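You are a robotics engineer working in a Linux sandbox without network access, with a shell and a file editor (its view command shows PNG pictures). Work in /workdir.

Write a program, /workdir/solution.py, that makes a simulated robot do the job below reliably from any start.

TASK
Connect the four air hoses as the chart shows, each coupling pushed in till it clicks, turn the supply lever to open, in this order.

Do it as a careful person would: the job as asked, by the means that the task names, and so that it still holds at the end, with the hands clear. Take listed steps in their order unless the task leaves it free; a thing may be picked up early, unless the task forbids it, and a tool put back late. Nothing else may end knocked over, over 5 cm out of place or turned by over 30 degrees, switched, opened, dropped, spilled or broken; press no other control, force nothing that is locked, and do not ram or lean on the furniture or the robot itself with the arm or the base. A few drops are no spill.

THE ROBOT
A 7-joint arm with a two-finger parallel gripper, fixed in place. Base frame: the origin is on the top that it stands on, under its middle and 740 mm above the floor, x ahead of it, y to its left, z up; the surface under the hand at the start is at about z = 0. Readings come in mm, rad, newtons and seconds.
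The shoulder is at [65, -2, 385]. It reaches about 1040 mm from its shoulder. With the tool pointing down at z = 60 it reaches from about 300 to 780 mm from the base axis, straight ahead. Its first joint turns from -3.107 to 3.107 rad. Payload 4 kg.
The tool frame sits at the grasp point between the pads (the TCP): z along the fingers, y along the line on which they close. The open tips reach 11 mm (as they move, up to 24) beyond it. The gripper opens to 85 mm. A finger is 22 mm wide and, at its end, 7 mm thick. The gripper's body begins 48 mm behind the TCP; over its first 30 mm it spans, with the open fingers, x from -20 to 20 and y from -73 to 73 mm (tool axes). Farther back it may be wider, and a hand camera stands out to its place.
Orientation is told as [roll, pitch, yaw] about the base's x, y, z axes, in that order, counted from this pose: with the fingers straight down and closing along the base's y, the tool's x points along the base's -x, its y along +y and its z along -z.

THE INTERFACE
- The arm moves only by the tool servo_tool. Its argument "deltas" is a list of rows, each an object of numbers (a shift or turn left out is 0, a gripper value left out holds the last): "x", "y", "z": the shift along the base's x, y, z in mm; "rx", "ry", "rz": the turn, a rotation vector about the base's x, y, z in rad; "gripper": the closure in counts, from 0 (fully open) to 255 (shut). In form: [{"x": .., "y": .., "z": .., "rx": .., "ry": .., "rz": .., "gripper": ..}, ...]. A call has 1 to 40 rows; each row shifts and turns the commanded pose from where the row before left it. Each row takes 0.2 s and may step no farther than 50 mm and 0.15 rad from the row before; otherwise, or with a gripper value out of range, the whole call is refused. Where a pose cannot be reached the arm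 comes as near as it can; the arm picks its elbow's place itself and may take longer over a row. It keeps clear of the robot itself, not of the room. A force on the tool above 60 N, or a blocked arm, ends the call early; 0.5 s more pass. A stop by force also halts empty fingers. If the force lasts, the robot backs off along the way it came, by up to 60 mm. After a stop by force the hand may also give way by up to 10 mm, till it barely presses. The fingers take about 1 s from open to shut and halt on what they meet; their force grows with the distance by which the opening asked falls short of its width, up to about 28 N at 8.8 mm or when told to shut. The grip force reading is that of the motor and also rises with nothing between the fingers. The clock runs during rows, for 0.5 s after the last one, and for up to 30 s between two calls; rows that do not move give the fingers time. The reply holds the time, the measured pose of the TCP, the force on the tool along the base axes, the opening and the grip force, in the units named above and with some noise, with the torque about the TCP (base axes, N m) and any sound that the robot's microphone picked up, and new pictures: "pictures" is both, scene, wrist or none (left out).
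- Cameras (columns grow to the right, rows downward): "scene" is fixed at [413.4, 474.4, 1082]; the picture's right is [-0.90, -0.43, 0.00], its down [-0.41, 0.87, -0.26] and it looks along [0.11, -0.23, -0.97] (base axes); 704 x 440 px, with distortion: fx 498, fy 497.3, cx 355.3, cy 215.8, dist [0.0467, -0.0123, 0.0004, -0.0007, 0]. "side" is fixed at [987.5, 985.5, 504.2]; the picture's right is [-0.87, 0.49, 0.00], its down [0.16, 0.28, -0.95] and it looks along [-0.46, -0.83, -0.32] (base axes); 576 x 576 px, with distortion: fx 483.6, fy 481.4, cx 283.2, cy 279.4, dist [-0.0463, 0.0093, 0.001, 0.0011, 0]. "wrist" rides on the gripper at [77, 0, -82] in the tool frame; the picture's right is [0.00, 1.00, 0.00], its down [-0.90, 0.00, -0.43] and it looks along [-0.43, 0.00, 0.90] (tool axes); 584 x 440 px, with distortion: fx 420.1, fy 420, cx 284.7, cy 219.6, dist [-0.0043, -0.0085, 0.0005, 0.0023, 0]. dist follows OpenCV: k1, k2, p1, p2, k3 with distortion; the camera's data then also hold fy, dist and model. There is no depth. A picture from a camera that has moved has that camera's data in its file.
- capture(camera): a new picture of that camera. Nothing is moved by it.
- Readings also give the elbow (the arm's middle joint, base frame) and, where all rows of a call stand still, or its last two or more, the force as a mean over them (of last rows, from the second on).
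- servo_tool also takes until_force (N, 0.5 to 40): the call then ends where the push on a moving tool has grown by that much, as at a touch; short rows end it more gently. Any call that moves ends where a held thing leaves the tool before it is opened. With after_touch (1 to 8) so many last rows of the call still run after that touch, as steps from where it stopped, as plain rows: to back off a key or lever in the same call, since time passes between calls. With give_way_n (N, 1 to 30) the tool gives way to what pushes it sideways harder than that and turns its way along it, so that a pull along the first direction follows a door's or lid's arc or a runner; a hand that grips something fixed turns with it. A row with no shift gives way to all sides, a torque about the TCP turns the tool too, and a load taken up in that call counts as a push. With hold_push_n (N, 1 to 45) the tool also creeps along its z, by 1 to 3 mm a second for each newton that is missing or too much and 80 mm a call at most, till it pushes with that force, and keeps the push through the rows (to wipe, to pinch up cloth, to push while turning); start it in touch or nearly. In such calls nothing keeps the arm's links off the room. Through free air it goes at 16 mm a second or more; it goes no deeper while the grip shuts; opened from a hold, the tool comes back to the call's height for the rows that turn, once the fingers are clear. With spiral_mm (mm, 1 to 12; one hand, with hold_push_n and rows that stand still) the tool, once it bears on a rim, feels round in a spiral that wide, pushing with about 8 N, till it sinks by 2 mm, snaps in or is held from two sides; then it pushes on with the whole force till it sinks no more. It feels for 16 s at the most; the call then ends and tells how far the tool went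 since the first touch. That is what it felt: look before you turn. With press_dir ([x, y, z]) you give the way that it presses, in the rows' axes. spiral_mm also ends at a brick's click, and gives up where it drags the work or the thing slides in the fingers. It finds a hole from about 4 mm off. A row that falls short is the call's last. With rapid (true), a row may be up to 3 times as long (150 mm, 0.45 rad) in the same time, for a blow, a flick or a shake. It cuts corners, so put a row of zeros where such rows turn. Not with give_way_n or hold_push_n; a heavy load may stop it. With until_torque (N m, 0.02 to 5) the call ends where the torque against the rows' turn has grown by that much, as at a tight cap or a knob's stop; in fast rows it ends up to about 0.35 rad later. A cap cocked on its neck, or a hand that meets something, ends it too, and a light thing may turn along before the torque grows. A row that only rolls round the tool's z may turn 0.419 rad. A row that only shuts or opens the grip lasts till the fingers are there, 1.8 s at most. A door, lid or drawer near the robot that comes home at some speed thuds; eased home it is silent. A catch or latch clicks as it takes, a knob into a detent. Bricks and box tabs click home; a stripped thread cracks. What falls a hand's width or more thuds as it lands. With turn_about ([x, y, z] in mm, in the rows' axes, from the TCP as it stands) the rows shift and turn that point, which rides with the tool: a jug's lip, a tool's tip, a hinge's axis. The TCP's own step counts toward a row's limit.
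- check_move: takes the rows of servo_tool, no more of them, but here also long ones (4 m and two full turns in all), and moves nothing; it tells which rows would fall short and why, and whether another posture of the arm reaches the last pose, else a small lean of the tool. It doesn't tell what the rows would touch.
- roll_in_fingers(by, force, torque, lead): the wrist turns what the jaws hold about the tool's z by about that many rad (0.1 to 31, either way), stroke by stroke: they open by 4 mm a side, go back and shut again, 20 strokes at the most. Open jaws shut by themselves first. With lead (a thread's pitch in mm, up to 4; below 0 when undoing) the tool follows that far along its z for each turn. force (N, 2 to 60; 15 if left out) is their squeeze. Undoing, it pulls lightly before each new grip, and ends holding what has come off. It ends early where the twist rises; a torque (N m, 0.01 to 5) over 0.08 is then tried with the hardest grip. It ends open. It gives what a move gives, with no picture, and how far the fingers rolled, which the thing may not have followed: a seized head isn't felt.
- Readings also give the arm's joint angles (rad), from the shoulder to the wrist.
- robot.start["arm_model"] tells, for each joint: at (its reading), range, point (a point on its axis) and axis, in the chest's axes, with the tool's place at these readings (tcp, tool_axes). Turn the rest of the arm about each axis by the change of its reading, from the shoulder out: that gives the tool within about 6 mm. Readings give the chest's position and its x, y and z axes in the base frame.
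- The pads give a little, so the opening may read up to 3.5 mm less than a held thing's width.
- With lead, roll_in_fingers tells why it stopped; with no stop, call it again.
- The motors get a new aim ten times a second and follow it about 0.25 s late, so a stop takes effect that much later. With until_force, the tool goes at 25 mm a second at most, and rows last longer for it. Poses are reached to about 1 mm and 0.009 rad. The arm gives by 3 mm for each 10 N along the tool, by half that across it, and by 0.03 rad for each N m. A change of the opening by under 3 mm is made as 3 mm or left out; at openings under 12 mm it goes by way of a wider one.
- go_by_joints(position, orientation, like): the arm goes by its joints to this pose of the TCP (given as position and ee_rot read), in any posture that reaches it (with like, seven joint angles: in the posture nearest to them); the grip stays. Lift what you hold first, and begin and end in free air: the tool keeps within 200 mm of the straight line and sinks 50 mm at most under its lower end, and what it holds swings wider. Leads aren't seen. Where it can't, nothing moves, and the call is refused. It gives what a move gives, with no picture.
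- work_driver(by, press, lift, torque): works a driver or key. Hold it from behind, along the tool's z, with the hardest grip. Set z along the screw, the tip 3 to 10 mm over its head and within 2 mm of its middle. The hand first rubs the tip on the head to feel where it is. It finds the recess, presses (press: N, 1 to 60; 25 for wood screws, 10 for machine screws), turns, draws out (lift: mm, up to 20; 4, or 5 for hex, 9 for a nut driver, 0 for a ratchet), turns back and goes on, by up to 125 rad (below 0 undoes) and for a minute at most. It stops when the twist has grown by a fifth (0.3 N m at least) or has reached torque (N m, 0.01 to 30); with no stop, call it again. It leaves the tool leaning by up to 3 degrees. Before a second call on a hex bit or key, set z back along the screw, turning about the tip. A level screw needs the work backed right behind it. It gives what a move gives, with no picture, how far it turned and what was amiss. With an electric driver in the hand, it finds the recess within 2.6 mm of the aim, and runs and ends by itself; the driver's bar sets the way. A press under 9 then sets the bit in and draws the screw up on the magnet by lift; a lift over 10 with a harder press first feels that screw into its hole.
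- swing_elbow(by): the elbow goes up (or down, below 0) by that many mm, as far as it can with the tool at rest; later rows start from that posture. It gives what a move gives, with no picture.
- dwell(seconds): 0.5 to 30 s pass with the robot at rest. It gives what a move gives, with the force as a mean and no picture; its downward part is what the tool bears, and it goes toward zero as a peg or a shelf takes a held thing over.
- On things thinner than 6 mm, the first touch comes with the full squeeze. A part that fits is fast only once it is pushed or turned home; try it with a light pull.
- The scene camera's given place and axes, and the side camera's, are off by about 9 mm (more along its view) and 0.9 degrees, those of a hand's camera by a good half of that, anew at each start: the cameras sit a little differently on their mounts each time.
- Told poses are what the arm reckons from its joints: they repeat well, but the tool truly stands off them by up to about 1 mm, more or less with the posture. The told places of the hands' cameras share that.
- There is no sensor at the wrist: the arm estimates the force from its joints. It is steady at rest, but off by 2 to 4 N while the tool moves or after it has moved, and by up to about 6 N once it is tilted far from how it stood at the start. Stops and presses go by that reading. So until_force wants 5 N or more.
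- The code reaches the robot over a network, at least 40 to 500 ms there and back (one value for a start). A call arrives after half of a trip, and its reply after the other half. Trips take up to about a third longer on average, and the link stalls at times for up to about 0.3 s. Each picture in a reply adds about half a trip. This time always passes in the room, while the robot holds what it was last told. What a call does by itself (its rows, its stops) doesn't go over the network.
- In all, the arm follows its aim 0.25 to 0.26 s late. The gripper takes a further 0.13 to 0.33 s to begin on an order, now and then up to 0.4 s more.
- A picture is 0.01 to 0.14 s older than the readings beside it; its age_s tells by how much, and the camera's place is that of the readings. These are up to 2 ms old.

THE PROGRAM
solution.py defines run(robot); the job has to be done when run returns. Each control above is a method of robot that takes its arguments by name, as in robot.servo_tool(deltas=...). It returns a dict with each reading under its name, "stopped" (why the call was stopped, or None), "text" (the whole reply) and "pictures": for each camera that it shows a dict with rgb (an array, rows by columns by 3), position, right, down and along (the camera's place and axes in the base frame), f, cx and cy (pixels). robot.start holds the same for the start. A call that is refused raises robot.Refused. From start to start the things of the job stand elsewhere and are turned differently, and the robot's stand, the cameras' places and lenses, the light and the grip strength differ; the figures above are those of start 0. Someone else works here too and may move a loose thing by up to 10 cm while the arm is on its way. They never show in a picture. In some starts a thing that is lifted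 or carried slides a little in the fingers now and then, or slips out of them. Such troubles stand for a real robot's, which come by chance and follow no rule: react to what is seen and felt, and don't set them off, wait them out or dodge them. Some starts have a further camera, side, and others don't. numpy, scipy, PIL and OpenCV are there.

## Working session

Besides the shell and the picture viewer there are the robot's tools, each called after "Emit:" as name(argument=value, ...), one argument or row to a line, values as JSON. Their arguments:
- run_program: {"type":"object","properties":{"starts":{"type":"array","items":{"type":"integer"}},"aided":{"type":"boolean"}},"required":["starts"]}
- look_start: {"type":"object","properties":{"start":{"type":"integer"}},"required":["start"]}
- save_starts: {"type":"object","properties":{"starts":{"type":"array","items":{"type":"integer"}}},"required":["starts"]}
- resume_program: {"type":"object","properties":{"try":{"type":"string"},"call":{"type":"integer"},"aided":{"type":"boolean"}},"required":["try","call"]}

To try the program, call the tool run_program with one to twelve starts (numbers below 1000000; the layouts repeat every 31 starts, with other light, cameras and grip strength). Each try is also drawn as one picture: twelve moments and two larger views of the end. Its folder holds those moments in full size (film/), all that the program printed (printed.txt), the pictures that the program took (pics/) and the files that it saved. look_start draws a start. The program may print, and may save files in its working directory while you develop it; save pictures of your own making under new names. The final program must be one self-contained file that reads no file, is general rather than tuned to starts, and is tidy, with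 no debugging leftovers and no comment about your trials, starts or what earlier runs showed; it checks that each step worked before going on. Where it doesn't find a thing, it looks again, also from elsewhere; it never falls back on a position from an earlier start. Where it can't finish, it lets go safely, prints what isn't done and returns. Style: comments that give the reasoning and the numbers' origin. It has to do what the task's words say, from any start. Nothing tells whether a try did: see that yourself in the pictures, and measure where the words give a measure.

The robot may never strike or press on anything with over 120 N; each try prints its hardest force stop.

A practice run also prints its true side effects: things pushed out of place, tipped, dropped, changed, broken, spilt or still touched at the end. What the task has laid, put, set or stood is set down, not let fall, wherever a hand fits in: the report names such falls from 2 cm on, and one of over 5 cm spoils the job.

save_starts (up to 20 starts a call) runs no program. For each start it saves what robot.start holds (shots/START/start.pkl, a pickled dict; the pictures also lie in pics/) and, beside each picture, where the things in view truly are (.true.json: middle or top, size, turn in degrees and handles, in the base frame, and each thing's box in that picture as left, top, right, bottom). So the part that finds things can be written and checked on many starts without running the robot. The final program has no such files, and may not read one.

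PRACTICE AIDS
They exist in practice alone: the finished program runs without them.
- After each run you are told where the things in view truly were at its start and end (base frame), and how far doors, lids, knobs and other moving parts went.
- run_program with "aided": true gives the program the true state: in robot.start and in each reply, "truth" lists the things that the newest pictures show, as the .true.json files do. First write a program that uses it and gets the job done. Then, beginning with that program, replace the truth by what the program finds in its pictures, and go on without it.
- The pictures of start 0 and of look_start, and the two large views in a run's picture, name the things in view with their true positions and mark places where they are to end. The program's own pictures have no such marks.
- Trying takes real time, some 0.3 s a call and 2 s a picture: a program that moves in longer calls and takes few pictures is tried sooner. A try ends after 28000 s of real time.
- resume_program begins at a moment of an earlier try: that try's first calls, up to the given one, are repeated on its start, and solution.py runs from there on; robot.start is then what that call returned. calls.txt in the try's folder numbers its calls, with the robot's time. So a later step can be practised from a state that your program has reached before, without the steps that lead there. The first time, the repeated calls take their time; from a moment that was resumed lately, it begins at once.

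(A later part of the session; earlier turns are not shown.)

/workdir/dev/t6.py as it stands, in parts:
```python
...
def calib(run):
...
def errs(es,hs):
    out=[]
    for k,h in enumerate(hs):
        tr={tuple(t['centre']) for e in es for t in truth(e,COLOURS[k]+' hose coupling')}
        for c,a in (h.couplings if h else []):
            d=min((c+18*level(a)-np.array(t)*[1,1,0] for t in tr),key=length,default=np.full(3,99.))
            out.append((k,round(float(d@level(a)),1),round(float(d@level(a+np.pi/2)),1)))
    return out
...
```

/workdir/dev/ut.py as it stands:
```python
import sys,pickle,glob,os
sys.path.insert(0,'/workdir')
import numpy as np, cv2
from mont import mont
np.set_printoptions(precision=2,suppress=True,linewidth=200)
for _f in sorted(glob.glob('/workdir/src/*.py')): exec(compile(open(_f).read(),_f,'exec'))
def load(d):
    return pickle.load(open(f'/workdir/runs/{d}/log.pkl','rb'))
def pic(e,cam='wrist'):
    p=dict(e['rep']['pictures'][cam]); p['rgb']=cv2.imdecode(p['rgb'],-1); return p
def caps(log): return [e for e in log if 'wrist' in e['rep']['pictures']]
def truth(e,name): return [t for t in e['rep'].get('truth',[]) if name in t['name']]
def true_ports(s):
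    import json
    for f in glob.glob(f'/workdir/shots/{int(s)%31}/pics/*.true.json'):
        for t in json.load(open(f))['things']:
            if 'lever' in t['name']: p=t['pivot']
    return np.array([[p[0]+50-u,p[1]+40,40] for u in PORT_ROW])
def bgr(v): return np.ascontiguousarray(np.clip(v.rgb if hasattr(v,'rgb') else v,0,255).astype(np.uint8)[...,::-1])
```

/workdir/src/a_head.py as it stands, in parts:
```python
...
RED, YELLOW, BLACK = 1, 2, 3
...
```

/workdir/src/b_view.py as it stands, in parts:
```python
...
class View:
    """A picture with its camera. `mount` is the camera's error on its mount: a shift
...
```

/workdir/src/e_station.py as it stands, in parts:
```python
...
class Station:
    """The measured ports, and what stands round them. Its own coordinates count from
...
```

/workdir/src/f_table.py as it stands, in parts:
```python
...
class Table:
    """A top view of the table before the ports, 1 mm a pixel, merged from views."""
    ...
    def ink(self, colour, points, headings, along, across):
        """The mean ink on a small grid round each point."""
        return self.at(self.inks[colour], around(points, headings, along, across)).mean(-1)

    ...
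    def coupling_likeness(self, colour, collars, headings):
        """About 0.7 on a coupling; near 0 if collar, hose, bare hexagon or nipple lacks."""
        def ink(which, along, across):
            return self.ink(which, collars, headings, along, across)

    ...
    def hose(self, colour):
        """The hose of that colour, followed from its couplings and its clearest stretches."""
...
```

```bash
cd /workdir; cat src/d_ports.py src/e_station.py
```

```text
# ---------------------------------------------------------------- the ports

def find_port_row(view):
    """The eight ports, roughly, from the valve block's four blue rings; else None."""
    mask = (blueness(cv2.GaussianBlur(view.balanced(), (0, 0), 0.8)) > 0.2).astype(np.uint8)
    mask = cv2.morphologyEx(mask, cv2.MORPH_CLOSE, np.ones((5, 5), np.uint8))
    _, _, stats, middles = cv2.connectedComponentsWithStats(mask)
    spots = []
    for (_, _, wide, high, area), middle in zip(stats[1:], middles[1:]):
        spot = view.at_height(middle, PORT_Z)[0]
        size = max(wide, high) * ((spot - view.eye) @ view.axes[:, 2]) / view.matrix[0, 0]
        if area > 20 and 1.3 * RING_RADIUS < size < 3 * RING_RADIUS:
            spots.append(spot)
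    for first, last in itertools.permutations(spots, 2):
        right = unit(last - first)
        row = (first + last) / 2 + np.outer(PORT_ROW, right)
        facing = np.cross(right, UP) @ (view.eye - first) > 0
        if facing and cdist(row[BLOCKS[1]], spots).min(1).max() < 4:
            return row
    return None


def ring_pixel(view, blue, port, right):
    """The pixel of the middle of the ring near `port`, or None unless it shows whole.
    The ring is measured in the plane of the block's face, where it is a circle."""
    steps = np.arange(-26, 26.1, 0.5)
    across, up = np.meshgrid(steps, steps)
    patch = view.sample(blue, port + across[..., None] * right + up[..., None] * UP)
    radius = np.hypot(across, up)[28:-28, 28:-28]
    ring = ((radius < RING_RADIUS) & (radius > 0.62 * RING_RADIUS)).astype(np.float32)
    _, likeness, _, best = cv2.minMaxLoc(cv2.matchTemplate(patch, ring, cv2.TM_CCOEFF_NORMED))
    if likeness < 0.6:
        return None
    middle = port + (best[0] / 2 - 14) * right + (best[1] / 2 - 14) * UP
    angles = np.arange(48) * np.pi / 24
    spokes = np.outer(np.cos(angles), right) + np.outer(np.sin(angles), UP)
    radii = RING_RADIUS + np.linspace(-1.8, 2.4, 29)
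    basis = np.c_[np.cos(angles), np.sin(angles), np.ones(48)]
    for _ in range(3):
        profiles = view.sample(blue, middle + spokes[:, None] * radii[:, None])
        fall = np.maximum(-np.diff(profiles, axis=1), 0) ** 2 + 1e-12
        edges = fall @ (radii[1:] + radii[:-1]) / 2 / fall.sum(1)
        circle = np.linalg.lstsq(basis, edges, rcond=None)[0]
        middle = middle + circle[0] * right + circle[1] * UP
    whole = np.min(profiles[:, :8].mean(1) - profiles[:, -4:].mean(1)) > 0.1
    true = abs(circle[2] - RING_RADIUS) < 0.6 and np.std(edges - basis @ circle) < 0.35
    return view.pixels(middle) if whole and true else None


def adjust_ports(views, ports):
    """Ports and camera mount that best explain the rings in all views, and the number
    of sightings of each port. The mount is off by some 5 mm and half a degree, too much
    for a 7 mm hole; views from different sides tell that error from the ports' places."""
    right = unit(ports[-1] - ports[0])
    sightings = []
    for view in views:
        blue = blueness(view.balanced())
        found = {i: ring_pixel(view, blue, port, right) for i, port in enumerate(ports)}
        found = {i: pixel for i, pixel in found.items() if pixel is not None}
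        if found:
            sightings.append((view, list(found), np.array(list(found.values()))))

    def misfit(values):
        mount, places, slack = values[:6], values[6:30].reshape(8, 3), values[30:].reshape(-1, 3)
        terms = [mount[:3] / [4, 4, 8], mount[3:] / (0.5 * DEG), (places - ports).ravel() / 50,
                 (places[:, 2] - PORT_Z) / 0.7,
                 slack.ravel() / 0.4]  # the arm stands up to 1 mm off its told pose
        for (view, seen, pixels), off in zip(sightings, slack):
            view.remount(mount)
            terms.append((view.pixels(places[seen] + off) - pixels).ravel() / 0.3)
        return np.concatenate(terms)

    start = np.r_[np.zeros(6), ports.ravel(), np.zeros(3 * len(sightings))]
    best = optimize.least_squares(misfit, start, loss="soft_l1", f_scale=2, x_scale="jac").x
    counts = np.bincount([i for _, seen, _ in sightings for i in seen], minlength=8)
    return best[6:30].reshape(8, 3), best[:6], counts



def box_distance(points, boxes):
    """From each point to the nearest of the boxes (lower and upper corner)."""
    points = points[..., None, :]
    return length(points - np.clip(points, boxes[:, 0], boxes[:, 1])).min(-1)


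class Station:
    """The measured ports, and what stands round them. Its own coordinates count from
    the foot of the valve block's face: to the left (facing it), outward and up."""

    FIXTURES = np.array([
        [[160, -50, 0], [240, 0, 80]], [[168, -42, 80], [232, -8, 120]],       # slide, brush
        [[-80, -60, 0], [80, 0, 70]], [[18, -55, 70], [77, -15, 116]],         # valves, coils
        [[-62, -52, 70], [12, -28, 113]],                                      # shut lever
        [[-240, -50, 0], [-160, 0, 70]], [[-212, -37, 70], [-188, -13, 113]],  # stop, its pin
        [[-260, -60, 0], [-142, 0, 8]], [[-98, -60, 0], [98, 0, 8]],           # flanges
        [[142, -60, 0], [260, 0, 8]],
        [[230, -250, 0], [700, -10, 90]], [[140, -250, 0], [700, -60, 280]]])  # leaning chart
    FOOT = np.array([[[-120, -140, 0], [135, 230, 400]]])   # the robot's, in the base frame

    def __init__(self, ports):
        self.ports = ports
        self.origin = ports[BLOCKS[1]].mean(0) * [1, 1, 0]
        self.left = unit((ports[0] - ports[-1]) * [1, 1, 0])
        self.out = np.cross(UP, self.left)
        self.axes = np.array([self.left, self.out, UP])
        self.heading = heading_of(self.out)
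        self.plugged = set()

    def place(self, own):
        return self.origin + np.asarray(own) @ self.axes

    def own(self, points):
        return (points - self.origin) @ self.axes.T

    def outward(self, points):
        return (points - self.origin) @ self.out

    def before(self, port, distance):
        """The point on the table so far in front of a port."""
        return self.ports[port] * [1, 1, 0] + distance * self.out

    def room(self, points):
        """How far points lie inside the part of the table where the hand can grasp at
        any heading: in reach, and off the blocks, the table's edge and the robot."""
        radius, outward = length((points - SHOULDER)[..., :2]), self.outward(points)
        return np.min([radius - SPAN[0], SPAN[1] - radius, outward - FORECOURT, 430 - outward,
                       self.own(points)[..., 0] + 560, box_distance(points, self.FOOT) - 110], axis=0)

    def clearance(self, pose):
        """Between the hand, with the fingers at OPENING, and the nearest fixed thing."""
        # Outline of the hand by its pictures: behind the TCP, half widths along x and y.
        outline = np.array([[-24, 11, 18], [0, 11, 22], [14, 17, 32], [26, 20, 41],
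                            [45, 20, 54], [63, 20, 64], [78, 22, 66], [85, 40, 42]])
        behind = np.arange(-24, 100, 6)
        half = np.c_[tuple(np.interp(behind, outline[:, 0], outline[:, i]) for i in (1, 2))]
        hand = [np.c_[half * side, -behind]
                for side in itertools.product((-1, 0, 1), (-1, -0.5, 0, 0.5, 1))]
        camera = list(itertools.product((60, 85, 110), (-19, 19), (-73, -95)))
        socket = list(itertools.product([-60], (-19, 19), [-85]))
        points = pose[:3] + np.vstack([*hand, camera, socket]) @ tool_axes(pose).T
        plugs = [self.own(self.ports[port]) + [[-8, 0, -8], [8, 40, 8]] for port in self.plugged]
        return min(box_distance(self.own(points), np.array([*self.FIXTURES, *plugs])).min(),
                   box_distance(points, self.FOOT).min())

    def seat_pose(self, port, heading):
        """The hand holding a coupling that is home, leaning about it as the reach asks."""
        for lean in sorted(np.arange(-40, 41, 2) * DEG, key=abs):
            pose = np.r_[self.ports[port] + (SEATED + BEHIND_COLLAR) * self.out, heading, lean, 0]
            pose = shifted(pose, (LYING_Z - GRASP_Z) * tool_axes(pose)[:, 2])
            if all(out_of_reach(shifted(pose, way * self.out)) < 0.01 for way in (-30, 0, 35)):
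                return pose
        raise GiveUp(f"port {PORT_NAMES[port]} is out of reach")


# ---------------------------------------------------------------- chart and lever

def read_chart(view):
    """The hose colour for each port, from left to right; None if no chart shows whole.
    The chart draws the ports in their true order, as a row of dots that the coloured
    lines hang from. A dot is a round spot of ink that only one thin line leaves."""
    circle = level(np.arange(36) * 10 * DEG)[:, :2]
    dots, stems, colours = [], [], []
    for colour, ink in enumerate(inks(cv2.GaussianBlur(view.balanced(), (0, 0), 0.7))):
        depth = ndimage.distance_transform_edt(ink > 0.45)
        peaks = (depth == ndimage.maximum_filter(depth, 13)) & (depth > 3)
        labels, count = ndimage.label(ndimage.binary_dilation(peaks, iterations=2))
        for row, column in ndimage.maximum_position(depth, labels, range(1, count + 1)):
            rim = [column, row] + 1.9 * depth[row, column] * circle
            inked = ndimage.map_coordinates(ink, rim.T[::-1], order=1) > 0.35
            if 0 < inked.mean() < 0.25:
                dots.append([column, row])
                stems.append(circle[inked].mean(0))
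                colours.append(colour)
    dots, stems, colours = np.array(dots, float), np.array(stems), np.array(colours)
    for first, last in itertools.permutations(dots, 2):
        span = length(last - first)
        if span < 80:
            continue
        right = (last - first) / span
        down = np.array([-right[1], right[0]])
        along = (dots - first) @ right
        in_row = ((np.abs((dots - first) @ down) < 4) & (stems @ down > 0.6)
                  & (np.abs(along - span / 2) < span / 2 + 1))
        if np.all(np.bincount(colours[in_row], minlength=4) == 2):
            return colours[in_row][np.argsort(along[in_row])]
    return None


def find_lever(view, station):
    """The lever's pivot and the heading of its bar, or None. The bar points to the
    left at the label SHUT and outward at the label OPEN."""
    labels, count = ndimage.label(inks(view.balanced())[RED] > 0.5)
    for label in range(1, count + 1):
        pixels = np.argwhere(labels == label)[:, ::-1]
        if len(pixels) < 200:
            continue
        points = view.at_height(pixels, LEVER_Z + 2)
        spread, axes = np.linalg.eigh(np.cov(points.T))
        sides = np.sqrt(12 * spread[:0:-1])   # of an evenly filled rectangle
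        if np.all(np.abs(sides - LEVER) < [10, 5]):
            along = axes[:, 2] * np.sign(axes[:, 2] @ (station.left + station.out))
            return points.mean(0) - (LEVER[0] / 2 - 7) * along, heading_of(along)
    return None


def collar_distance(view, station, port, colour):
    """How far out a collar of that colour stands in front of a port; None if none does.
    At 4 mm beside the axis only the collar has the colour: the hose is too thin."""
    steps = np.arange(12, 55, 0.5)
    points = around(station.ports[port], station.heading, steps, (-4, 0, 4)).reshape(-1, 3, 3)
    left, middle, right = view.sample(inks(view.balanced())[colour], points).T
    on_collar = np.r_[np.zeros(10), np.ones(18), np.zeros(10)] / 18
    ahead = np.r_[np.ones(10), np.zeros(28)] / 10
    fit = (np.correlate(np.minimum(left, right), on_collar - ahead[::-1])
           + np.correlate((left + middle + right) / 3, on_collar - ahead))
    return steps[fit.argmax()] + 9.25 if fit.max() > 0.6 else None
```

```bash
cd /workdir; cat src/f_table.py src/g_plan.py
```

```text
# ---------------------------------------------------------------- the hoses

# line: points 8 mm apart along what shows of it; couplings: (collar, nipple's heading).
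Hose = namedtuple("Hose", "line couplings")


class Table:
    """A top view of the table before the ports, 1 mm a pixel, merged from views."""

    def __init__(self, station, views):
        corners = station.place(list(itertools.product((-650, 550), (-20, 500), (0,))))
        self.corner = corners.min(0)
        columns, rows = np.meshgrid(*map(np.arange, np.ptp(corners, axis=0)[:2]))
        grid = np.dstack([columns, rows, np.full(rows.shape, LYING_Z)]) + self.corner
        self.inks = np.zeros((4, *rows.shape), np.float32)   # each from the steepest view
        # A hose that rises to a port shows elsewhere in each view, and would break at
        # a seam. So hoses are followed on the inks of all views laid over each other.
        self.strokes = self.inks.copy()
        self.steepness = np.zeros(rows.shape)
        self.rgb = np.ones(grid.shape)  #DEV
        for view in views:
            seen = self.visible(station, view, grid)
            if not seen.any():
                continue
            top = view.sample(view.rgb, grid)
            top[~seen] = np.median(top[seen][::7], axis=0)
            # A median far wider than a hose leaves the bare table, with its light and shade.
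            top /= np.maximum(cv2.medianBlur(top.astype(np.uint8), 61), 20)
            ink = inks(cv2.GaussianBlur(top, (0, 0), 0.6))
            # The shadow that lines a coloured hose is no black hose.
            ink[BLACK] *= np.clip(1.5 - 2 * ndimage.maximum_filter(ink[:BLACK].max(0), 7), 0, 1)
            steepness = seen * view.eye[2] / length(grid - view.eye)
            self.rgb[steepness > self.steepness] = top[steepness > self.steepness]  #DEV
            self.inks = np.where(steepness > self.steepness, ink, self.inks)
            self.strokes = np.maximum(self.strokes, ink * seen)
            self.steepness = np.maximum(self.steepness, steepness)
        self.bare = (1 - ndimage.maximum_filter(self.strokes.max(0), 5)) * (self.steepness > 0)

    def visible(self, station, view, grid):
        """Where the view shows the table, past fingers, blocks and the robot's foot."""
        high, wide = view.rgb.shape[:2]
        clear = np.ones((high, wide), np.float32)
        finger = np.array([[0, 1], [0, 0.84], [0.13, 0.63], [0.28, 0.63], [0.28, 0.9], [0.22, 1]])
        for outline in (finger, np.abs([1, 0] - finger)):
            cv2.fillConvexPoly(clear, (outline * [wide, high]).astype(np.int32), 0)
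        seen = (view.sample(clear, grid) > 0.999).astype(np.uint8)
        solids = [station.place(list(itertools.product(*box.T))) for box in station.FIXTURES]
        solids.append(np.minimum(list(itertools.product(*station.FOOT[0].T)), [1e4, 1e4, 100]))
        for solid in solids:
            rays = np.minimum(solid - view.eye, [1e4, 1e4, -20])
            shadow = view.eye + rays * (LYING_Z - view.eye[2]) / rays[:, 2:] - self.corner
            cv2.fillConvexPoly(seen, cv2.convexHull(shadow[:, :2].astype(np.int32)), 0)
        return seen > 0

    def at(self, image, points):
        columns, rows, _ = np.moveaxis(points - self.corner, -1, 0)
        return ndimage.map_coordinates(image, [rows, columns], order=1)

    def ink(self, colour, points, headings, along, across):
        """The mean ink on a small grid round each point."""
        return self.at(self.inks[colour], around(points, headings, along, across)).mean(-1)

    def guesses(self, colour, spacing):
        """Points of that colour, each with every heading."""
        rows, columns = np.nonzero(self.inks[colour][::spacing, ::spacing] > 0.5)
        points = spacing * np.c_[columns, rows, 0 * rows] + self.corner
        headings = np.arange(36) * 10 * DEG
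        return np.repeat(points, len(headings), axis=0), np.tile(headings, len(points))

    def coupling_likeness(self, colour, collars, headings):
        """About 0.7 on a coupling; near 0 if collar, hose, bare hexagon or nipple lacks."""
        def ink(which, along, across):
            return self.ink(which, collars, headings, along, across)

        def beside(which, along):
            return np.minimum(ink(which, along, [-8]), ink(which, along, [8]))

        collar = ink(colour, (-3, 0, 3), (-4, 0, 4)) - ink(colour, (6.5, 9), (-3, 3))
        hose = ink(colour, (-9, -14, -19), (-2, 2)) - beside(colour, (-12, -19))
        hexagon = 1 - np.maximum(*(ink(which, (14, 23), (-3, 3)) for which in (colour, YELLOW)))
        # Brass is paler than the yellow hose, and has bare table round it.
        round_it = around(collars, headings, (30, 35, 40, 45), (-8, 8)), around(collars, headings, [48], (-5, 0, 5))
        nipple = (ink(YELLOW, (32, 35, 38), (-1.5, 1.5))
                  - 0.9 * self.at(self.inks[YELLOW], np.concatenate(round_it, -2)).max(-1))
        return np.prod(np.clip([collar, hose, hexagon, nipple], 0.1, 1) - 0.1, axis=0) ** 0.25

    def couplings(self, colour):
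        collars, headings = self.guesses(colour, 2)
        brass = self.ink(YELLOW, collars, headings, [35], [0]) > 0.15
        collars, headings = collars[brass], headings[brass]
        scores = self.coupling_likeness(colour, collars, headings)
        found = []
        while len(found) < 4 and scores.max(initial=0) > 0.35:
            first = np.r_[collars[scores.argmax(), :2], headings[scores.argmax()]]
            x, y, heading = optimize.fmin(
                lambda v: -self.coupling_likeness(colour, np.r_[v[:2], 0], v[2]), first,
                initial_simplex=first + np.eye(4, 3) * [1, 1, 0.04], xtol=0.02, disp=False)
            found.append((np.array([x, y, 0]), heading))
            scores[length(collars - found[-1][0]) < 14] = 0
        return found

    def hose_likeness(self, colour, points, headings, reach):
        """About 0.9 on the middle of a hose that runs straight so far either way."""
        along = np.linspace(-reach, reach, 7)
        sides = [self.ink(colour, points, headings, along, [side]) for side in (-8, 8)]
        return self.ink(colour, points, headings, along, (-2, 0, 2)) - np.maximum(*sides)

    def follow(self, colour, point, heading):
        """The smooth line on from a point that gathers the most ink, with that gain.
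        Many lines are kept in the race, so the winner gets under crossing hoses."""
        turns = np.array([0, -4, 4, -9, 9, -18, 18]) * DEG
        lines, headings, gains = point[None, None], np.array([heading]), np.zeros(1)
        best = (0.0, lines[0])
        for _ in range(int(HOSE_LENGTH / 8) + 1):
            parents = np.repeat(np.arange(len(lines)), len(turns))
            headings = np.add.outer(headings, turns).ravel()
            points = lines[parents, -1] + 8 * level(headings)
            ink = self.at(self.strokes[colour], around(points, headings, (-4, 0), (-1.5, 1.5)))
            gains = (np.subtract.outer(gains, 2.5 * turns ** 2).ravel()
                     + ink.mean(-1) - 0.2 - 0.5 * self.at(self.bare, points))
            order = np.argsort(-gains)
            cells = np.round(np.c_[points[:, :2] / 2, headings / 0.1]) @ [1e6, 1e3, 1]
            keep = order[np.sort(np.unique(cells[order], return_index=True)[1])[:60]]
            lines = np.concatenate([lines[parents[keep]], points[keep, None]], axis=1)
            headings, gains = headings[keep], gains[keep]
            if gains[0] > best[0]:
                best = (gains[0], lines[0])
            elif gains[0] < best[0] - 4:
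                break
        return best

    def hose(self, colour):
        """The hose of that colour, followed from its couplings and its clearest stretches."""
        couplings = self.couplings(colour)
        lines = [self.follow(colour, collar, heading + np.pi) for collar, heading in couplings]
        # A coupling counts only with some 5 cm of hose behind it.
        couplings = [coupling for coupling, (gain, _) in zip(couplings, lines) if gain > 4]
        points, headings = self.guesses(colour, 4)
        scores = self.hose_likeness(colour, points, headings, 14)
        while len(lines) < 6:
            for _, line in lines:
                scores[cdist(points, line).min(1) < 20] = 0
            if scores.max(initial=0) < 0.45:
                break
            seed = scores.argmax()
            (gain, line), (more, back) = (self.follow(colour, points[seed], headings[seed] + turn)
                                          for turn in (0, np.pi))
            lines.append((gain + more - 2, np.vstack([back[:0:-1], line])))
        gain, line = max(lines, key=lambda found: found[0], default=(0, None))
        if gain < 5:
            return None
        # Where a hose dips under the yellow one it looks like a coupling, but runs on.
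        return Hose(line, [(collar, heading) for collar, heading in couplings
                           if np.all(length(line[8:-8] - collar) > 10)])

    def shows(self, colours, points):
        """For each point, whether a hose of one of these colours lies on top there."""
        return self.at(self.inks[list(colours)].max(0, initial=0), points) > 0.65

    def unseen_ends(self, hose):
        """The places where the hose runs out of the views."""
        ends = hose.line[[0, -1]]
        beyond = ends + 45 * unit(ends - hose.line[[2, -3]])
        return list(beyond[self.at(self.steepness, beyond) == 0])


# ---------------------------------------------------------------- choosing a move

# grasp: pose on the table; nipple: its heading, or None for a grasp on the bare hose;
# route: poses at CARRY_Z; port: where the coupling goes, or None if it is laid down.
Move = namedtuple("Move", "cost colour grasp nipple route port")


def dragged(end, slack, way):
    """Where a hose's other end lies at each step of the way. It is heavy for so soft a
    hose, so it stays put until the hose is taut and then follows."""
    ends = []
    for point in way:
        gap = end - point
        end = point + gap * np.minimum(1, slack / (length(gap)[..., None] + 1e-9))
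        ends.append(end)
    return np.array(ends)


class Planner:
    """Finds the best next move for one hose. Costs are in mm of room given up."""

    def __init__(self, station, hoses, colour, ports, setbacks):
        self.station, self.colour = station, colour
        self.hose = hoses[colour]
        self.open_ports = [port for port in ports if port not in station.plugged]
        self.anchors = [station.before(port, FORECOURT) for port in ports
                        if port in station.plugged]
        self.setbacks = np.reshape(setbacks, (-1, 3))
        others = [SHOULDER[None]]
        for line in (hose.line for other, hose in hoses.items() if other != colour):
            couplings = around(line[[0, -1]], heading_of(line[[0, -1]] - line[[2, -3]]),
                               (0, 9, 18, 27, 36), (-4, 4))
            others += [line, (line[1:] + line[:-1]) / 2, *couplings]
        self.others = np.vstack(others)
        spots = station.place(list(itertools.product(range(-600, 400, 45), range(90, 430, 45), [0])))
        self.spots = spots[station.room(spots) >= 0]

    def crowding(self, points):
        """Cost of leaving a coupling there: nil with 60 mm to spare for its grasp. Other
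        hoses count less, as they leave gaps and may be gone by then."""
        return (np.clip(60 - self.station.room(points), 0, 200)
                + np.clip(60 - cdist(points, self.others).min(1), 0, 45))

    def finger_room(self, point, heading):
        """From the ground that the fingers come down on and sweep to the next hose."""
        ground = around(point, heading, (-11, 0, 11), np.linspace(-1, 1, 5) * (OPENING / 2 + 7))
        return cdist(ground, self.others).min() - HOSE_WIDTH / 2

    def failures_near(self, point):
        return np.sum(length(self.setbacks - point) < 15)

    def grasps(self, point, heading):
        """The grasps there, camera ahead or behind, that are in reach and hit nothing."""
        poses = [np.r_[point[:2], GRASP_Z, heading + side, 0, 0] for side in (np.pi, 0)]
        return [pose for pose in poses
                if out_of_reach(pose) < 0.01 and self.station.clearance(pose) > 4]

    def way_out(self, point):
        return point + max(0, FORECOURT - self.station.outward(point)) * self.station.out

    def cheapest(self, costs, grasps, ways, turns, nipple, port):
        """The move along the cheapest way whose turns the last joint can follow."""
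        for i in np.argsort(costs)[:np.isfinite(costs).sum()]:
            outward = heading_of(ways[:, i] - SHOULDER)
            options = []
            for grasp in grasps:
                first = outward[0] + wrap(grasp[3] - outward[0])
                options.append((np.abs(first + turns[:, i] - outward).max(), first))
            strain, first = min(options)
            if strain < WRIST_TURN:
                route = [np.r_[point[:2], CARRY_Z, first + turn, 0, 0]
                         for point, turn in zip(ways[:, i], turns[:, i])]
                return [Move(costs[i], self.colour, np.r_[grasps[0][:3], first, 0, 0],
                             nipple, route, port)]
        return []

    def plug_moves(self, collar, nipple, covered):
        """Takes a coupling to a port, straight or by way of a spot that leaves the other
        end in a good place. The hand turns with the hose, which so gets no twist."""
        point = collar - BEHIND_COLLAR * level(nipple)
        grasps = self.grasps(point, nipple)
        if not grasps or self.finger_room(point, nipple) < 3 or self.failures_near(point):
            return
        start = self.way_out(point)
        ends = self.hose.line[[0, -1]]
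        other = self.anchors[0] if self.anchors else ends[length(ends - collar).argmax()]
        # The bend behind the held coupling takes up about 15 mm.
        slack = HOSE_LENGTH - BEHIND_COLLAR - (FORECOURT - SEATED if self.anchors else 15)
        slack = max(slack, length(start - other))
        for port in self.open_ports:
            goal = self.station.before(port, FORECOURT)
            stops = np.vstack([(start + goal) / 2, self.spots])
            ways = np.r_[np.linspace(start, stops, 7), np.linspace(stops, goal, 7)[1:]]
            tails = dragged(other, slack, ways)
            spans = length(ways - tails)
            bearings = np.unwrap(heading_of(ways - tails), axis=0)
            first = wrap(nipple - bearings[0])
            last = wrap(self.station.heading + np.pi - bearings[-1])
            bends = np.r_[np.linspace(first, 0, 7), np.linspace(0, last, 7)[1:]]
            # Ends that come close together throw the hose into a coil.
            costs = (0.04 * length(np.diff(ways, axis=0)).sum(0)
                     + 0.5 * np.maximum(np.minimum(spans[[0, -1]].min(0), 250) - spans.min(0), 0))
            if self.anchors:
                bends = np.linspace(first, last, len(ways))
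                costs[length(tails[-1] - other) > 1] = np.inf
            else:
                costs += (self.crowding(tails[-1]) + 0.04 * length(tails[-1] - other)
                          + 0.4 * np.maximum(280 - spans[-1], 0))
                if covered:   # best drawn out from under the others before it turns back
                    drawn = np.linspace(stops, tails[6], 30).reshape(-1, 3)
                    costs += 30 * (cdist(drawn, self.others).min(1).reshape(30, -1).min(0) < 9)
            turns = bearings + bends - bearings[0] - bends[0]
            yield from self.cheapest(costs, grasps, ways, turns, nipple, port)

    def shift_moves(self, line):
        """Pinches the hose and drags it, so that the line's last end comes to lie free."""
        for i in range(3, len(line) - 3):
            point, heading = line[i], heading_of(line[i + 2] - line[i - 2])
            if self.anchors:
                other = self.anchors[0] - (FORECOURT - SEATED) * self.station.out
                slack = length(line[0] - other) + 8 * i - 35   # spare, not to tug at the plug
                rest = max(HOSE_LENGTH - 35 - slack, 24)
            else:
                other, slack, rest = line[0], 8 * i, 8 * (len(line) - 1 - i)
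            grasps = self.grasps(point, heading) if slack > 90 else []
            if not grasps:
                continue
            ways = np.linspace(self.way_out(point), self.spots, 7)
            tails = dragged(other, np.inf if self.anchors else slack, ways)
            spans = length(ways - tails)
            bearings = np.unwrap(heading_of(ways - tails), axis=0)
            turns = bearings - bearings[0] - np.linspace(0, wrap(heading - bearings[0]), len(ways))
            # A short end rides along with the hand; a long one trails behind.
            stiff = np.clip((200 - rest) / 120, 0, 1)
            ends = (stiff * (self.spots + rest * level(bearings[-1]))
                    + (1 - stiff) * dragged(line[-1], rest, ways)[-1])
            costs = (2 * self.crowding(ends) + 0.15 * rest + 0.04 * length(self.spots - point)
                     + 0.4 * np.maximum(slack - spans[-1], 0)
                     + 0.3 * np.maximum(np.minimum(spans[0], spans[-1]) - spans.min(0), 0)
                     + 50 * np.clip(5 - self.finger_room(point, heading), 0, 6)
                     + 200 * self.failures_near(point))
            if self.anchors:
                costs[spans[-1] > slack] = np.inf
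            else:
                costs += 0.2 * self.crowding(tails[-1])
            costs[length(self.spots - point) < 40] = np.inf
            yield from self.cheapest(costs, grasps, ways, turns, None, None)

    def best(self, covered):
        """The hose's best move, its cost now telling how soon it is due; else None."""
        moves = [move for coupling in self.hose.couplings
                 for move in self.plug_moves(*coupling, covered)]
        lines = [self.hose.line, self.hose.line[::-1]]
        if self.anchors:
            lines = [min(lines, key=lambda line: length(line[0] - self.anchors[0]))]
        moves = moves or [move for line in lines for move in self.shift_moves(line)]
        if not moves:
            return None
        move = min(moves, key=lambda move: move.cost)
        # A hose that is begun is finished first. Then those near the blocks are due, and
        # first of all if they have to be shifted: finished loops would lie over them.
        due = self.station.outward(self.hose.line).mean() + 40 * covered - 70 * (move.port is None)
        return move._replace(cost=0.4 * move.cost + (-60 if self.anchors else due))
```

```bash
cd /workdir; cat src/h_job.py; cat dev/hook.py
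```

```text
# ---------------------------------------------------------------- the job

class Job:
    def __init__(self, robot):
        self.arm = Arm(robot)
        self.station = None
        self.wanted = None      # the hose colour for each port
        self.setbacks = []      # places on the table where a grasp came to nothing
        self.lever_open = False

    def find_station(self):
        """Looks over the table for the ports, then measures them from close by."""
        arm = self.arm
        for heading, y, x in itertools.product((90, -90, 0), (60, -140, 260), (500, 380, 620)):
            arm.straighten(viewing_pose(np.array([x, y, PORT_Z]), heading * DEG, 55 * DEG, 480))
            views = [arm.look()]
            ports = find_port_row(views[0])
            if ports is not None:
                break
        else:
            raise GiveUp("the ports were not found")
        facing = heading_of(np.cross(ports[-1] - ports[0], UP))
        # Block, angle off its face's normal, elevation and distance.
        bearings = [(2, -35, 50, 210), (2, 0, 54, 200), (1, 45, 45, 230), (1, 0, 35, 220),
                    (1, -45, 50, 230), (0, 0, 54, 200), (0, 50, 45, 230)]
        for aside in (0, -15, 15):
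            for block, angle, elevation, distance in bearings:
                views.append(arm.look_at(ports[BLOCKS[block]].mean(0),
                                         facing + (angle + aside) * DEG, elevation * DEG, distance))
            for _ in range(2):
                ports, arm.mount, sightings = adjust_ports(views, ports)
                for view in views:
                    view.remount(arm.mount)
            if sightings.min() >= 2:
                self.station = Station(ports)
                arm.rise()
                return
        raise GiveUp("not all ports could be measured")

    def study_chart(self):
        """The chart stands to the left of the blocks."""
        for left, angle, distance in ((370, 35, 470), (420, 25, 600), (300, 15, 560),
                                      (520, 45, 600), (100, 0, 600), (-300, 0, 600)):
            self.wanted = read_chart(self.arm.look_at(
                self.station.place([left, -110, 150]), self.station.heading + angle * DEG,
                40 * DEG, distance))
            if self.wanted is not None:
                return
        raise GiveUp("the chart could not be read")

    def look_down(self, target, heading, distance, elevation=90 * DEG):
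        """A picture from above, the hand turned off that heading only as the reach asks."""
        def awkward(turn):
            pose = viewing_pose(target, heading + turn, elevation, distance)
            wound = abs(wrap(pose[3] - heading_of(wrist_of(pose)))) > WRIST_TURN - 10 * DEG
            return out_of_reach(pose) + 15 * abs(turn) + 1000 * wound

        turn = min(np.arange(-11, 13) * 15 * DEG, key=awkward)
        return self.arm.look_at(target, heading + turn, elevation, distance)

    def survey(self, thorough):
        """The table and the hoses on it. It looks after ends that run out of the
        pictures, and all round if a hose doesn't show at all."""
        arm, station = self.arm, self.station
        halves = sorted(station.place([[160, 200, 0], [-160, 200, 0]]),
                        key=lambda target: length(target - arm.aim[:3]))
        views = [arm.look_at(target, station.heading, 85 * DEG, 510) for target in halves]
        self.check_plugs([port for port in station.plugged if not any(
            collar_distance(view, station, port, self.wanted[port]) for view in views)])
        for last in (False, True):
            table = Table(station, views)
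            hoses = {colour: hose for colour in range(4) if (hose := table.hose(colour))}
            targets = [end for hose in hoses.values() for end in table.unseen_ends(hose)
                       if station.room(end) > -30]
            if thorough or len(hoses) < 4:
                targets = station.place([[-300, 130, 0], [-340, 350, 0], [0, 380, 0], [320, 150, 0]])
            if last or not len(targets):
                return table, hoses
            for target in targets:
                if length(target - views[-1].eye * [1, 1, 0]) > 100:
                    views.append(self.look_down(target, station.heading, 450))

    def next_move(self, thorough=False):
        table, hoses = self.survey(thorough)
        moves = []
        for colour, hose in hoses.items():
            ports = np.flatnonzero(self.wanted == colour).tolist()
            if not self.station.plugged.issuperset(ports):
                planner = Planner(self.station, hoses, colour, ports, self.setbacks)
                moves.append(planner.best(table.shows(set(range(4)) - {colour}, hose.line).any()))
        move = min(filter(None, moves), key=lambda move: move.cost, default=None)  #DEV
        NOTE(self, table, hoses, moves, move)
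        return min(filter(None, moves), key=lambda move: move.cost, default=None)

    def confirm(self, move):
        """The grasp as a close look finds it now; None if the hose is gone or hemmed in."""
        point = move.grasp[:3] * [1, 1, 0]
        table = Table(self.station, [self.look_down(point, move.grasp[3], 260)])
        if move.nipple is None:
            headings = move.grasp[3] + np.arange(-24, 25, 3) * DEG
            points = around(point, move.grasp[3], [0], np.arange(-16, 16.1, 0.5))
            scores = table.hose_likeness(move.colour, points[:, None], headings, 14)
            i, j = np.unravel_index(scores.argmax(), scores.shape)
            found = [(points[i], headings[j] - move.grasp[3])] if scores.max() > 0.4 else []
            # A loose hose may be dragged along with it, but none that is plugged in.
            shunned = {self.wanted[port] for port in self.station.plugged}
        else:
            found = [(collar - BEHIND_COLLAR * level(nipple), wrap(nipple - move.nipple))
                     for collar, nipple in table.couplings(move.colour)]
            shunned = set(range(4))
        for place, turn in found:
            grasp = np.r_[place[:2], GRASP_Z, move.grasp[3] + turn, 0, 0]
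            ground = around(place, grasp[3], range(-10, 11, 2), range(-16, 17, 2))
            crowded = table.shows(shunned - {move.colour}, ground).mean() > 0.08
            NOTE(self, 'confirm', place - point, turn / DEG, table.shows(shunned - {move.colour}, ground).mean(), self.station.clearance(grasp))
            if (length(place - point) < 25 and abs(turn) < 25 * DEG and out_of_reach(grasp) < 1
                    and self.station.clearance(grasp) > 2 and not crowded):
                return grasp
        return None

    def holds(self, width):
        """The pads give a little, and a hose with them."""
        return -2.5 < self.arm.width - width < 0.8

    def take(self, move):
        """Grasps the coupling's collar or the hose. If that fails, it leaves it lying."""
        arm = self.arm
        grasp = self.confirm(move)
        if grasp is None:
            return False
        arm.move(at_height(grasp, TRAVEL_Z), opening=OPENING)
        if arm.width > OPENING + 3:
            arm.grip(OPENING)
        if arm.settle(at_height(grasp, GRASP_Z + 16)):
            # Fingers that land on something stop higher than the table would stop them.
            arm.move(shifted(grasp, -0.5 * UP), until_force=10, rest=1)
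            if arm.pose[2] < GRASP_Z + 1.2:
                arm.grip(0)
                NOTE(self, 'grip', arm.width, arm.pose - grasp, arm.force)
                if self.holds(COLLAR_WIDTH) or move.nipple is None and self.holds(HOSE_WIDTH):
                    return True
        NOTE(self, 'take failed', arm.pose - grasp, arm.force, arm.reply['stopped'])
        self.let_go()
        return False

    def let_go(self):
        if self.arm.width < OPENING - 2:
            self.arm.grip(OPENING)
        self.arm.rise()

    def lay_down(self):
        """Lowers the hand till it meets the table or a hose on it, and lets go."""
        self.arm.move(at_height(self.arm.aim, GRASP_Z + 1), until_force=8)
        self.let_go()

    def push(self, seat):
        """Pushes the held coupling on; True at the click. The arm gives about 1 mm for
        each newton, so the aim goes far past the seat, in steps that watch the force."""
        arm, out = self.arm, self.station.out
        for _ in range(12):
            # The push also tips the hand, which would jam the nipple: each step rights it.
            going = arm.move(arm.aim + np.r_[-4 * out, (seat - arm.pose)[3:]], pace=0.06, rest=1)
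            short, force = (arm.pose - seat)[:3] @ out, arm.force @ out
            NOTE(self, 'push', arm.pose[:3] - seat[:3], arm.force, arm.width, arm.reply.get('heard'))
            if "snap" in str(arm.reply.get("heard")):
                return True
            # Clicks come at up to 24 N. A nipple beside the hole stops 13 mm short.
            if not going or force > (15 if short > 11.5 else 32) or short < -6:
                break
        return False

    def ease_off(self, seat):
        """Takes the push off, but for 2 mm: a pull of a few newtons would unplug it."""
        depth = (self.arm.pose - self.arm.aim)[:3] @ self.station.out - 2
        self.arm.move(np.r_[self.arm.aim[:3] + depth * self.station.out, seat[3:]], pace=0.3)

    def insert(self, seat):
        """Plugs the held coupling in. Lets go of it only if that has worked."""
        arm, out = self.arm, self.station.out
        if not arm.settle(shifted(seat, 22 * out), pace=0.5) or not self.holds(COLLAR_WIDTH):
            return False
        arm.move(shifted(seat, 6 * out), pace=0.08)
        for tries_left in (2, 1, 0):
            clicked = "snap" in str(arm.reply.get("heard")) or self.push(seat)
            self.ease_off(seat)
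            short = (arm.pose - seat)[:3] @ out
            if clicked or (short < 11.5 and not tries_left):
                arm.grip(OPENING)
                arm.move(shifted(arm.aim, 3 * out - 30 * tool_axes(seat)[:, 2]))
                return clicked
            if short > 11.5:
                return False
            # It is in the hole but jams, being askew in the fingers. The hole holds it
            # while they take it anew, where a coupling stands just before its click.
            arm.grip(OPENING)
            arm.settle(shifted(seat, 7 * out), pace=0.2)
            arm.grip(0)
        return False

    def carry_out(self, move):
        arm, station = self.arm, self.station
        if not self.take(move):
            self.setbacks.append(move.grasp[:3] * [1, 1, 0])
            return
        route = [at_height(arm.aim, CARRY_Z), *move.route]
        if move.port is None:
            arm.move(*route, pace=0.7)
            self.lay_down()
            return
        inward = route[-1][3] + wrap(2 * (station.heading - route[-1][3])) / 2
        seat = station.seat_pose(move.port, inward)
        for pose, lean in zip(route[-4:], np.linspace(0, seat[4], 5)[1:]):
            pose[4] = lean
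        if arm.move(*route, pace=0.8) and self.insert(seat):
            station.plugged.add(move.port)
            arm.rise()
        elif arm.width > OPENING - 2:   # left in its port without a click
            arm.rise()
            station.plugged.add(move.port)
            self.check_plugs([move.port])
        else:
            NOTE(self, 'carry failed', arm.width, arm.reply['text'][-300:])
            arm.move(shifted(arm.aim, 25 * station.out), pace=0.3)
            arm.move(at_height(arm.aim, CARRY_Z), route[-5], pace=0.7)
            self.lay_down()

    def check_plugs(self, ports):
        """Looks closely at these plugged couplings. One that stands out is pushed home;
        one that is gone or stays out no longer counts as plugged."""
        arm, station = self.arm, self.station
        for block in BLOCKS:
            view = None
            for port in set(range(8)[block]) & set(ports):
                for attempt in range(3):
                    view = view or self.look_down(
                        station.ports[block].mean(0) + SEATED * station.out,
                        station.heading + 0.3 * attempt, 240, 80 * DEG)
                    distance = collar_distance(view, station, port, self.wanted[port])
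                    NOTE(self, 'check', port, distance)
                    # Before its click a coupling stands 6 mm farther out.
                    if distance and distance < SEATED + 3:
                        break
                    view = None
                    if distance and attempt < 2:
                        seat = station.seat_pose(port, station.heading)
                        grasp = shifted(seat, (distance - SEATED) * station.out)
                        above = shifted(grasp, -110 * tool_axes(seat)[:, 2])
                        arm.move(above, opening=OPENING, rest=4)
                        if arm.settle(grasp, pace=0.5):
                            arm.grip(0)
                            self.push(seat)
                            self.ease_off(seat)
                            arm.grip(OPENING)
                        arm.move(above)
                else:
                    station.plugged.discard(port)

    def connect_hoses(self):
        # Eight moves if all goes well; the rest is for shifting hoses and for mishaps.
        for _ in range(45):
            move = self.next_move() or self.next_move(thorough=True)
            if move:
                self.carry_out(move)
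            elif self.setbacks:
                self.setbacks.clear()
            else:
                raise GiveUp("no loose hose shows where it can be taken")
            if len(self.station.plugged) == 8:
                self.check_plugs(range(8))
                if len(self.station.plugged) == 8:
                    return
        raise GiveUp("the hoses could not all be connected")

    def open_lever(self):
        """Takes the bar near its end and leads it round its pivot to the label OPEN."""
        arm, station = self.arm, self.station
        for attempt in range(5):
            view = self.look_down(station.place([-35, -25, LEVER_Z]),
                                  station.heading + 0.2 * attempt, 220, 85 * DEG)
            lever = find_lever(view, station)
            NOTE(self, 'lever', lever)
            if lever is None:
                continue
            pivot, heading = lever
            turn = wrap(station.heading - heading)
            if abs(turn) < 4 * DEG:
                self.lever_open = True
                return
            # The tips end 2 mm under the bar; 2 degrees more make up the play in the pads.
            arc = [np.r_[(pivot + 34 * level(angle))[:2], LEVER_Z + 18, angle, 0, 0]
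                   for angle in heading + np.linspace(0, turn + 2 * DEG, 16)]
            arm.move(shifted(arc[0], 50 * UP), opening=30, rest=4)
            if arm.settle(shifted(arc[0], 20 * UP)) and arm.move(arc[0], until_force=10):
                arm.grip(0)
                if abs(arm.width - LEVER[1]) < 3:
                    arm.move(*arc[1:], until_force=30, rest=2)
                    NOTE(self, 'turned', arm.pose - arc[-1], arm.force, arm.reply['wrist_torque'], arm.reply['stopped'], arm.reply.get('heard'))
                arm.grip(30)
            arm.move(shifted(arm.aim, 60 * UP))
        raise GiveUp("the lever could not be turned")

    def withdraw(self):
        """Sets down what the hand may hold and lifts it clear."""
        if self.arm.width < OPENING - 2 and self.arm.aim[2] < LEVER_Z:
            self.lay_down()
        self.arm.move(at_height(self.arm.aim, max(self.arm.aim[2], 250)))

    def left_undone(self):
        plugged = self.station.plugged if self.station else ()
        undone = [f"port {name}" for port, name in enumerate(PORT_NAMES) if port not in plugged]
        return undone + ["the supply lever"] * (not self.lever_open)


def run(robot):
    job = Job(robot)
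    try:
        job.find_station()
        job.study_chart()
        job.connect_hoses()
        job.open_lever()
        print("All four hoses are connected as the chart shows, and the supply is open.")
    except (GiveUp, robot.Refused) as reason:
        print(f"Stopped: {reason}. Not done: {', '.join(job.left_undone())}.")
        job.arm.aim = job.arm.pose
    job.withdraw()

# ======== development hook ========
import pickle as _pk, time as _tm, traceback as _tb
class _Rec:
    def __init__(s,r): s._r=r; s.start=r.start; s.Refused=r.Refused; s.log=[]; s.n=0; s.last=r.start
    def __getattr__(s,name):
        f=getattr(s._r,name)
        def g(**k):
            r=f(**k); s.n+=1
            e={a:b for a,b in r.items() if a!='pictures'}
            e['pictures']={c:{a:(b if a!='rgb' else cv2.imencode('.png',np.asarray(b))[1]) for a,b in p.items()} for c,p in (r.get('pictures') or {}).items()}
            import sys
            fr=sys._getframe(1); st=[]
            while fr and len(st)<6: st.append(fr.f_code.co_name); fr=fr.f_back
            s.log.append(dict(n=s.n,name=name,args=k,rep=e,stack=st))
            if 'position' in r: s.last=r
            return r
        return g
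_run=run
def run(robot):
    global _R
    _R=_Rec(robot); t=_tm.time(); c=_tm.process_time()
    try: _run(_R)
    except Exception: print(_tb.format_exc())
    finally: _pk.dump(_R.log,open('log.pkl','wb'))
    print('real',round(_tm.time()-t),'cpu',round(_tm.process_time()-c))
np.set_printoptions(precision=1,suppress=True,linewidth=200)
_NOTES=[]
def NOTE(job,*a):
    if not isinstance(a[0],str):
        T,hs,moves,mv=a
        im=np.ascontiguousarray(np.clip(T.rgb*150,0,255).astype(np.uint8)[...,::-1]); C=[(255,255,0),(255,0,255),(0,255,0),(255,255,255)]
        px=lambda p:tuple(np.round((p[:2]-T.corner[:2])).astype(int).tolist())
        for r in SPAN: cv2.circle(im,px(SHOULDER),int(r),(90,90,90),1)
        for k,h in hs.items():
            for p in h.line: cv2.circle(im,px(p),1,C[k],-1)
            for c,q in h.couplings: cv2.line(im,px(c),px(c+40*level(q)),C[k],1); cv2.circle(im,px(c),10,C[k],1)
        if mv:
            cv2.circle(im,px(mv.grasp),18,(0,128,255),2)
            for p in mv.route: cv2.line(im,px(p),px(p[:3]+14*level(p[3])),(0,128,255),1); cv2.circle(im,px(p),3,(0,128,255),-1)
        cv2.putText(im,str(_R.n),(300,500),0,1,(0,0,0),2)
        cv2.imwrite(f'plan{_R.n:03d}.png',im)
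        a=('PLAN',[(COLOURS[m.colour][:3],m.port,int(m.cost)) for m in moves if m],'->',mv and (COLOURS[mv.colour],mv.port))
    with open('notes.txt','a') as f: print(_R.n,job.arm.reply['time_s'],*[round(float(x),2) if isinstance(x,(float,np.floating)) else x for x in a],file=f)
```

```bash
cd /workdir; cat dev/t8.py; cat dev/t6.py; cat dev/ed.py; ls runs | tail -20; nproc
```

```text
from t6 import *
# re-run the survey perception on logged views: t8.py cols run:n,n
ims=[]
for a in sys.argv[2:]:
    r,ns=a.split(':'); r=r.replace('_','_start'); P,m=calib(r); S=Station(P); log=load(r)
    for n in map(int,ns.split(',')):
        es=[]
        for e in log[:n][::-1]:
            if 'next_move' not in e['stack'] and 'survey' not in e['stack']: break
            if e['name']=='capture' and 'check_plugs' not in e['stack']: es.append(e)
        t=time.time(); T=Table(S,[View(pic(e),m) for e in es]); hs=[T.hose(k) for k in range(4)]
        print(n,round(time.time()-t,1),[h and len(h.line) for h in hs],[(*q,round(float(T.coupling_likeness(k,*c)),2)) for q,(k,c) in zip(errs(es,hs),[(k,c) for k,h in enumerate(hs) if h for c in h.couplings])])
        ims.append(draw(T,hs)[:,200:1050])
c=int(sys.argv[1]); mont(ims,c,'/workdir/v/a.png',min(1,2.2/c))
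from ut import *
import time
def calib(run):
    f=f'/workdir/runs/{run}/cal.pkl'
    if os.path.exists(f): return pickle.load(open(f,'rb'))
    c=caps(load(run)); vs=[View(pic(e),np.zeros(6)) for e in c[:8]]
    P=find_port_row(vs[0])
    for _ in range(2):
        P,m,n=adjust_ports(vs,P)
        for v in vs: v.remount(m)
    pickle.dump((P,m),open(f,'wb')); return P,m
BGR=[(255,255,0),(255,0,255),(0,255,0),(255,255,255)]
def draw(T,hs):
    im=bgr(T.rgb*150)
    px=lambda p:tuple(np.round((p-T.corner)[:2]).astype(int).tolist())
    for k,h in enumerate(hs):
        if h is None: continue
        for p in h.line: cv2.circle(im,px(p),1,BGR[k],-1)
        for c,a in h.couplings: cv2.line(im,px(c),px(c+40*level(a)),BGR[k],1); cv2.circle(im,px(c),10,BGR[k],1)
    return im
def errs(es,hs):
    out=[]
    for k,h in enumerate(hs):
        tr={tuple(t['centre']) for e in es for t in truth(e,COLOURS[k]+' hose coupling')}
        for c,a in (h.couplings if h else []):
            d=min((c+18*level(a)-np.array(t)*[1,1,0] for t in tr),key=length,default=np.full(3,99.))
            out.append((k,round(float(d@level(a)),1),round(float(d@level(a+np.pi/2)),1)))
    return out
if __name__=='__main__':
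  ims=[]
  for s in (10,12,13,6):
    run=f'009_start{s}'; P,m=calib(run); c=caps(load(run)); t=time.time(); S=Station(P)
    print(read_chart(View(pic(c[8]),m)),[find_lever(View(pic(e),m),S) for e in c[3:6]],true_ports(s)[2:6].mean(0)-[50,40,0])
    T=Table(S,[View(pic(e),m) for e in c[9:11]]); t1=time.time()
    hs=[T.hose(k) for k in range(4)]; print(t1-t,time.time()-t1,[h and len(h.line) for h in hs])
    print(errs(c[9:11],hs),[round(float(T.coupling_likeness(k,*q)),2) for k,h in enumerate(hs) for q in h.couplings])
    ims.append(draw(T,hs)[:380,200:1100])
  mont(ims,2,'/workdir/v/a.png')
def ed(f,*pairs):
    p='/workdir/src/'+f; s=open(p).read()
    for a,b in zip(pairs[::2],pairs[1::2]):
        assert s.count(a)==1,(s.count(a),a)
        s=s.replace(a,b)
    open(p,'w').write(s)
def between(f,a,b,new):
    p='/workdir/src/'+f; s=open(p).read(); i=s.index(a); j=s.index(b,i) if b else len(s)
    open(p,'w').write(s[:i]+new+s[j:])
004_start0
005_start0
006_start0
007_start0
008_start0
009_start10
009_start12
009_start13
009_start6
010_start22
010_start4
011_start22
011_start4
012_start4
013_start4
014_start13
015_start0
015_start10
015_start12
015_start13
2
```

```bash
cd /workdir/dev; cat > t9.py <<'E'
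from t6 import *
# features of found couplings in all surveys/confirm looks of a run
for r in sys.argv[1:]:
    r=r.replace('_','_start'); P,m=calib(r); S=Station(P); log=load(r); k0=0
    for e in log:
        if e['name']=='capture' and ('survey' in e['stack'] or 'confirm' in e['stack']) and 'check_plugs' not in e['stack']:
            k0+=1
            if k0>8: break
            T=Table(S,[View(pic(e),m)]); hs=[T.hose(k) for k in range(4)]
            cs=[(k,c) for k,h in enumerate(hs) if h for c in h.couplings]
            print(r,e['n'],'confirm' in e['stack'],[(*q,round(float(T.coupling_likeness(k,*c)),2),round(float(T.ink(YELLOW,*c,(32,35,38),(-1.5,1.5))),2)) for q,(k,c) in zip(errs([e],hs),cs)])
E
python t9.py 015_0 015_10 015_12 015_13
```

```text
015_start0 26 True [(2, 1.3, -0.7, 0.57, 0.48), (3, 0.4, -0.6, 0.65, 0.47)]
015_start0 41 True [(0, -1.2, 1.6, 0.63, 0.48)]
015_start0 67 True [(0, 2.7, -7.8, 0.65, 0.86), (1, 0.4, -0.4, 0.55, 0.49), (2, 2.2, -0.2, 0.54, 0.39)]
015_start0 82 True []
015_start0 97 True [(0, 1.5, -0.0, 0.53, 0.28), (3, -1.0, 0.3, 0.64, 0.55)]
015_start0 112 True []
015_start0 127 True [(3, -0.0, 0.8, 0.58, 0.48)]
015_start0 142 True [(0, 1.0, 0.4, 0.53, 0.29), (3, -0.3, 0.2, 0.63, 0.56)]
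015_start10 26 True [(0, 0.4, 0.8, 0.61, 0.45), (2, -0.9, 0.2, 0.59, 0.5)]
015_start10 41 True [(3, -1.6, 1.4, 0.54, 0.48)]
015_start10 78 True [(0, 0.7, -0.8, 0.63, 0.49)]
015_start10 93 True []
015_start10 108 True [(1, -0.0, 0.6, 0.57, 0.45), (2, 0.5, 0.2, 0.62, 0.47)]
015_start10 123 True [(1, 0.6, -0.3, 0.51, 0.31)]
015_start10 138 True [(1, -1.6, -0.4, 0.56, 0.45), (2, 2.2, 0.5, 0.59, 0.41)]
015_start10 153 True [(3, -0.9, -0.7, 0.68, 0.48)]
015_start12 26 True [(2, -0.8, 0.3, 0.59, 0.5), (3, -0.3, 1.6, 0.67, 0.47)]
015_start12 48 True []
015_start12 63 True [(2, -0.4, -0.5, 0.56, 0.44)]
015_start12 86 True [(3, -0.8, 1.2, 0.59, 0.46)]
015_start12 117 True [(3, -0.7, -1.0, 0.63, 0.46)]
015_start12 132 True [(0, 0.2, -0.4, 0.65, 0.47), (1, 1.5, -0.2, 0.59, 0.44)]
015_start12 147 True []
015_start12 170 True [(1, 0.4, 0.4, 0.59, 0.47), (3, -1.0, 0.1, 0.66, 0.46)]
015_start13 26 True [(3, 0.1, 0.4, 0.67, 0.47)]
015_start13 51 True [(0, -1.8, -0.7, 0.57, 0.43), (3, -1.1, 0.2, 0.66, 0.46)]
015_start13 74 True [(0, 0.7, 0.4, 0.61, 0.47)]
015_start13 100 True [(0, -1.1, -0.6, 0.59, 0.43), (2, 1.3, -0.4, 0.49, 0.33)]
015_start13 125 True [(2, -0.7, -0.0, 0.56, 0.43)]
015_start13 149 True [(2, -0.7, 1.7, 0.5, 0.35)]
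015_start13 158 True []
015_start13 167 True [(2, 0.1, 1.3, 0.6, 0.46)]
```

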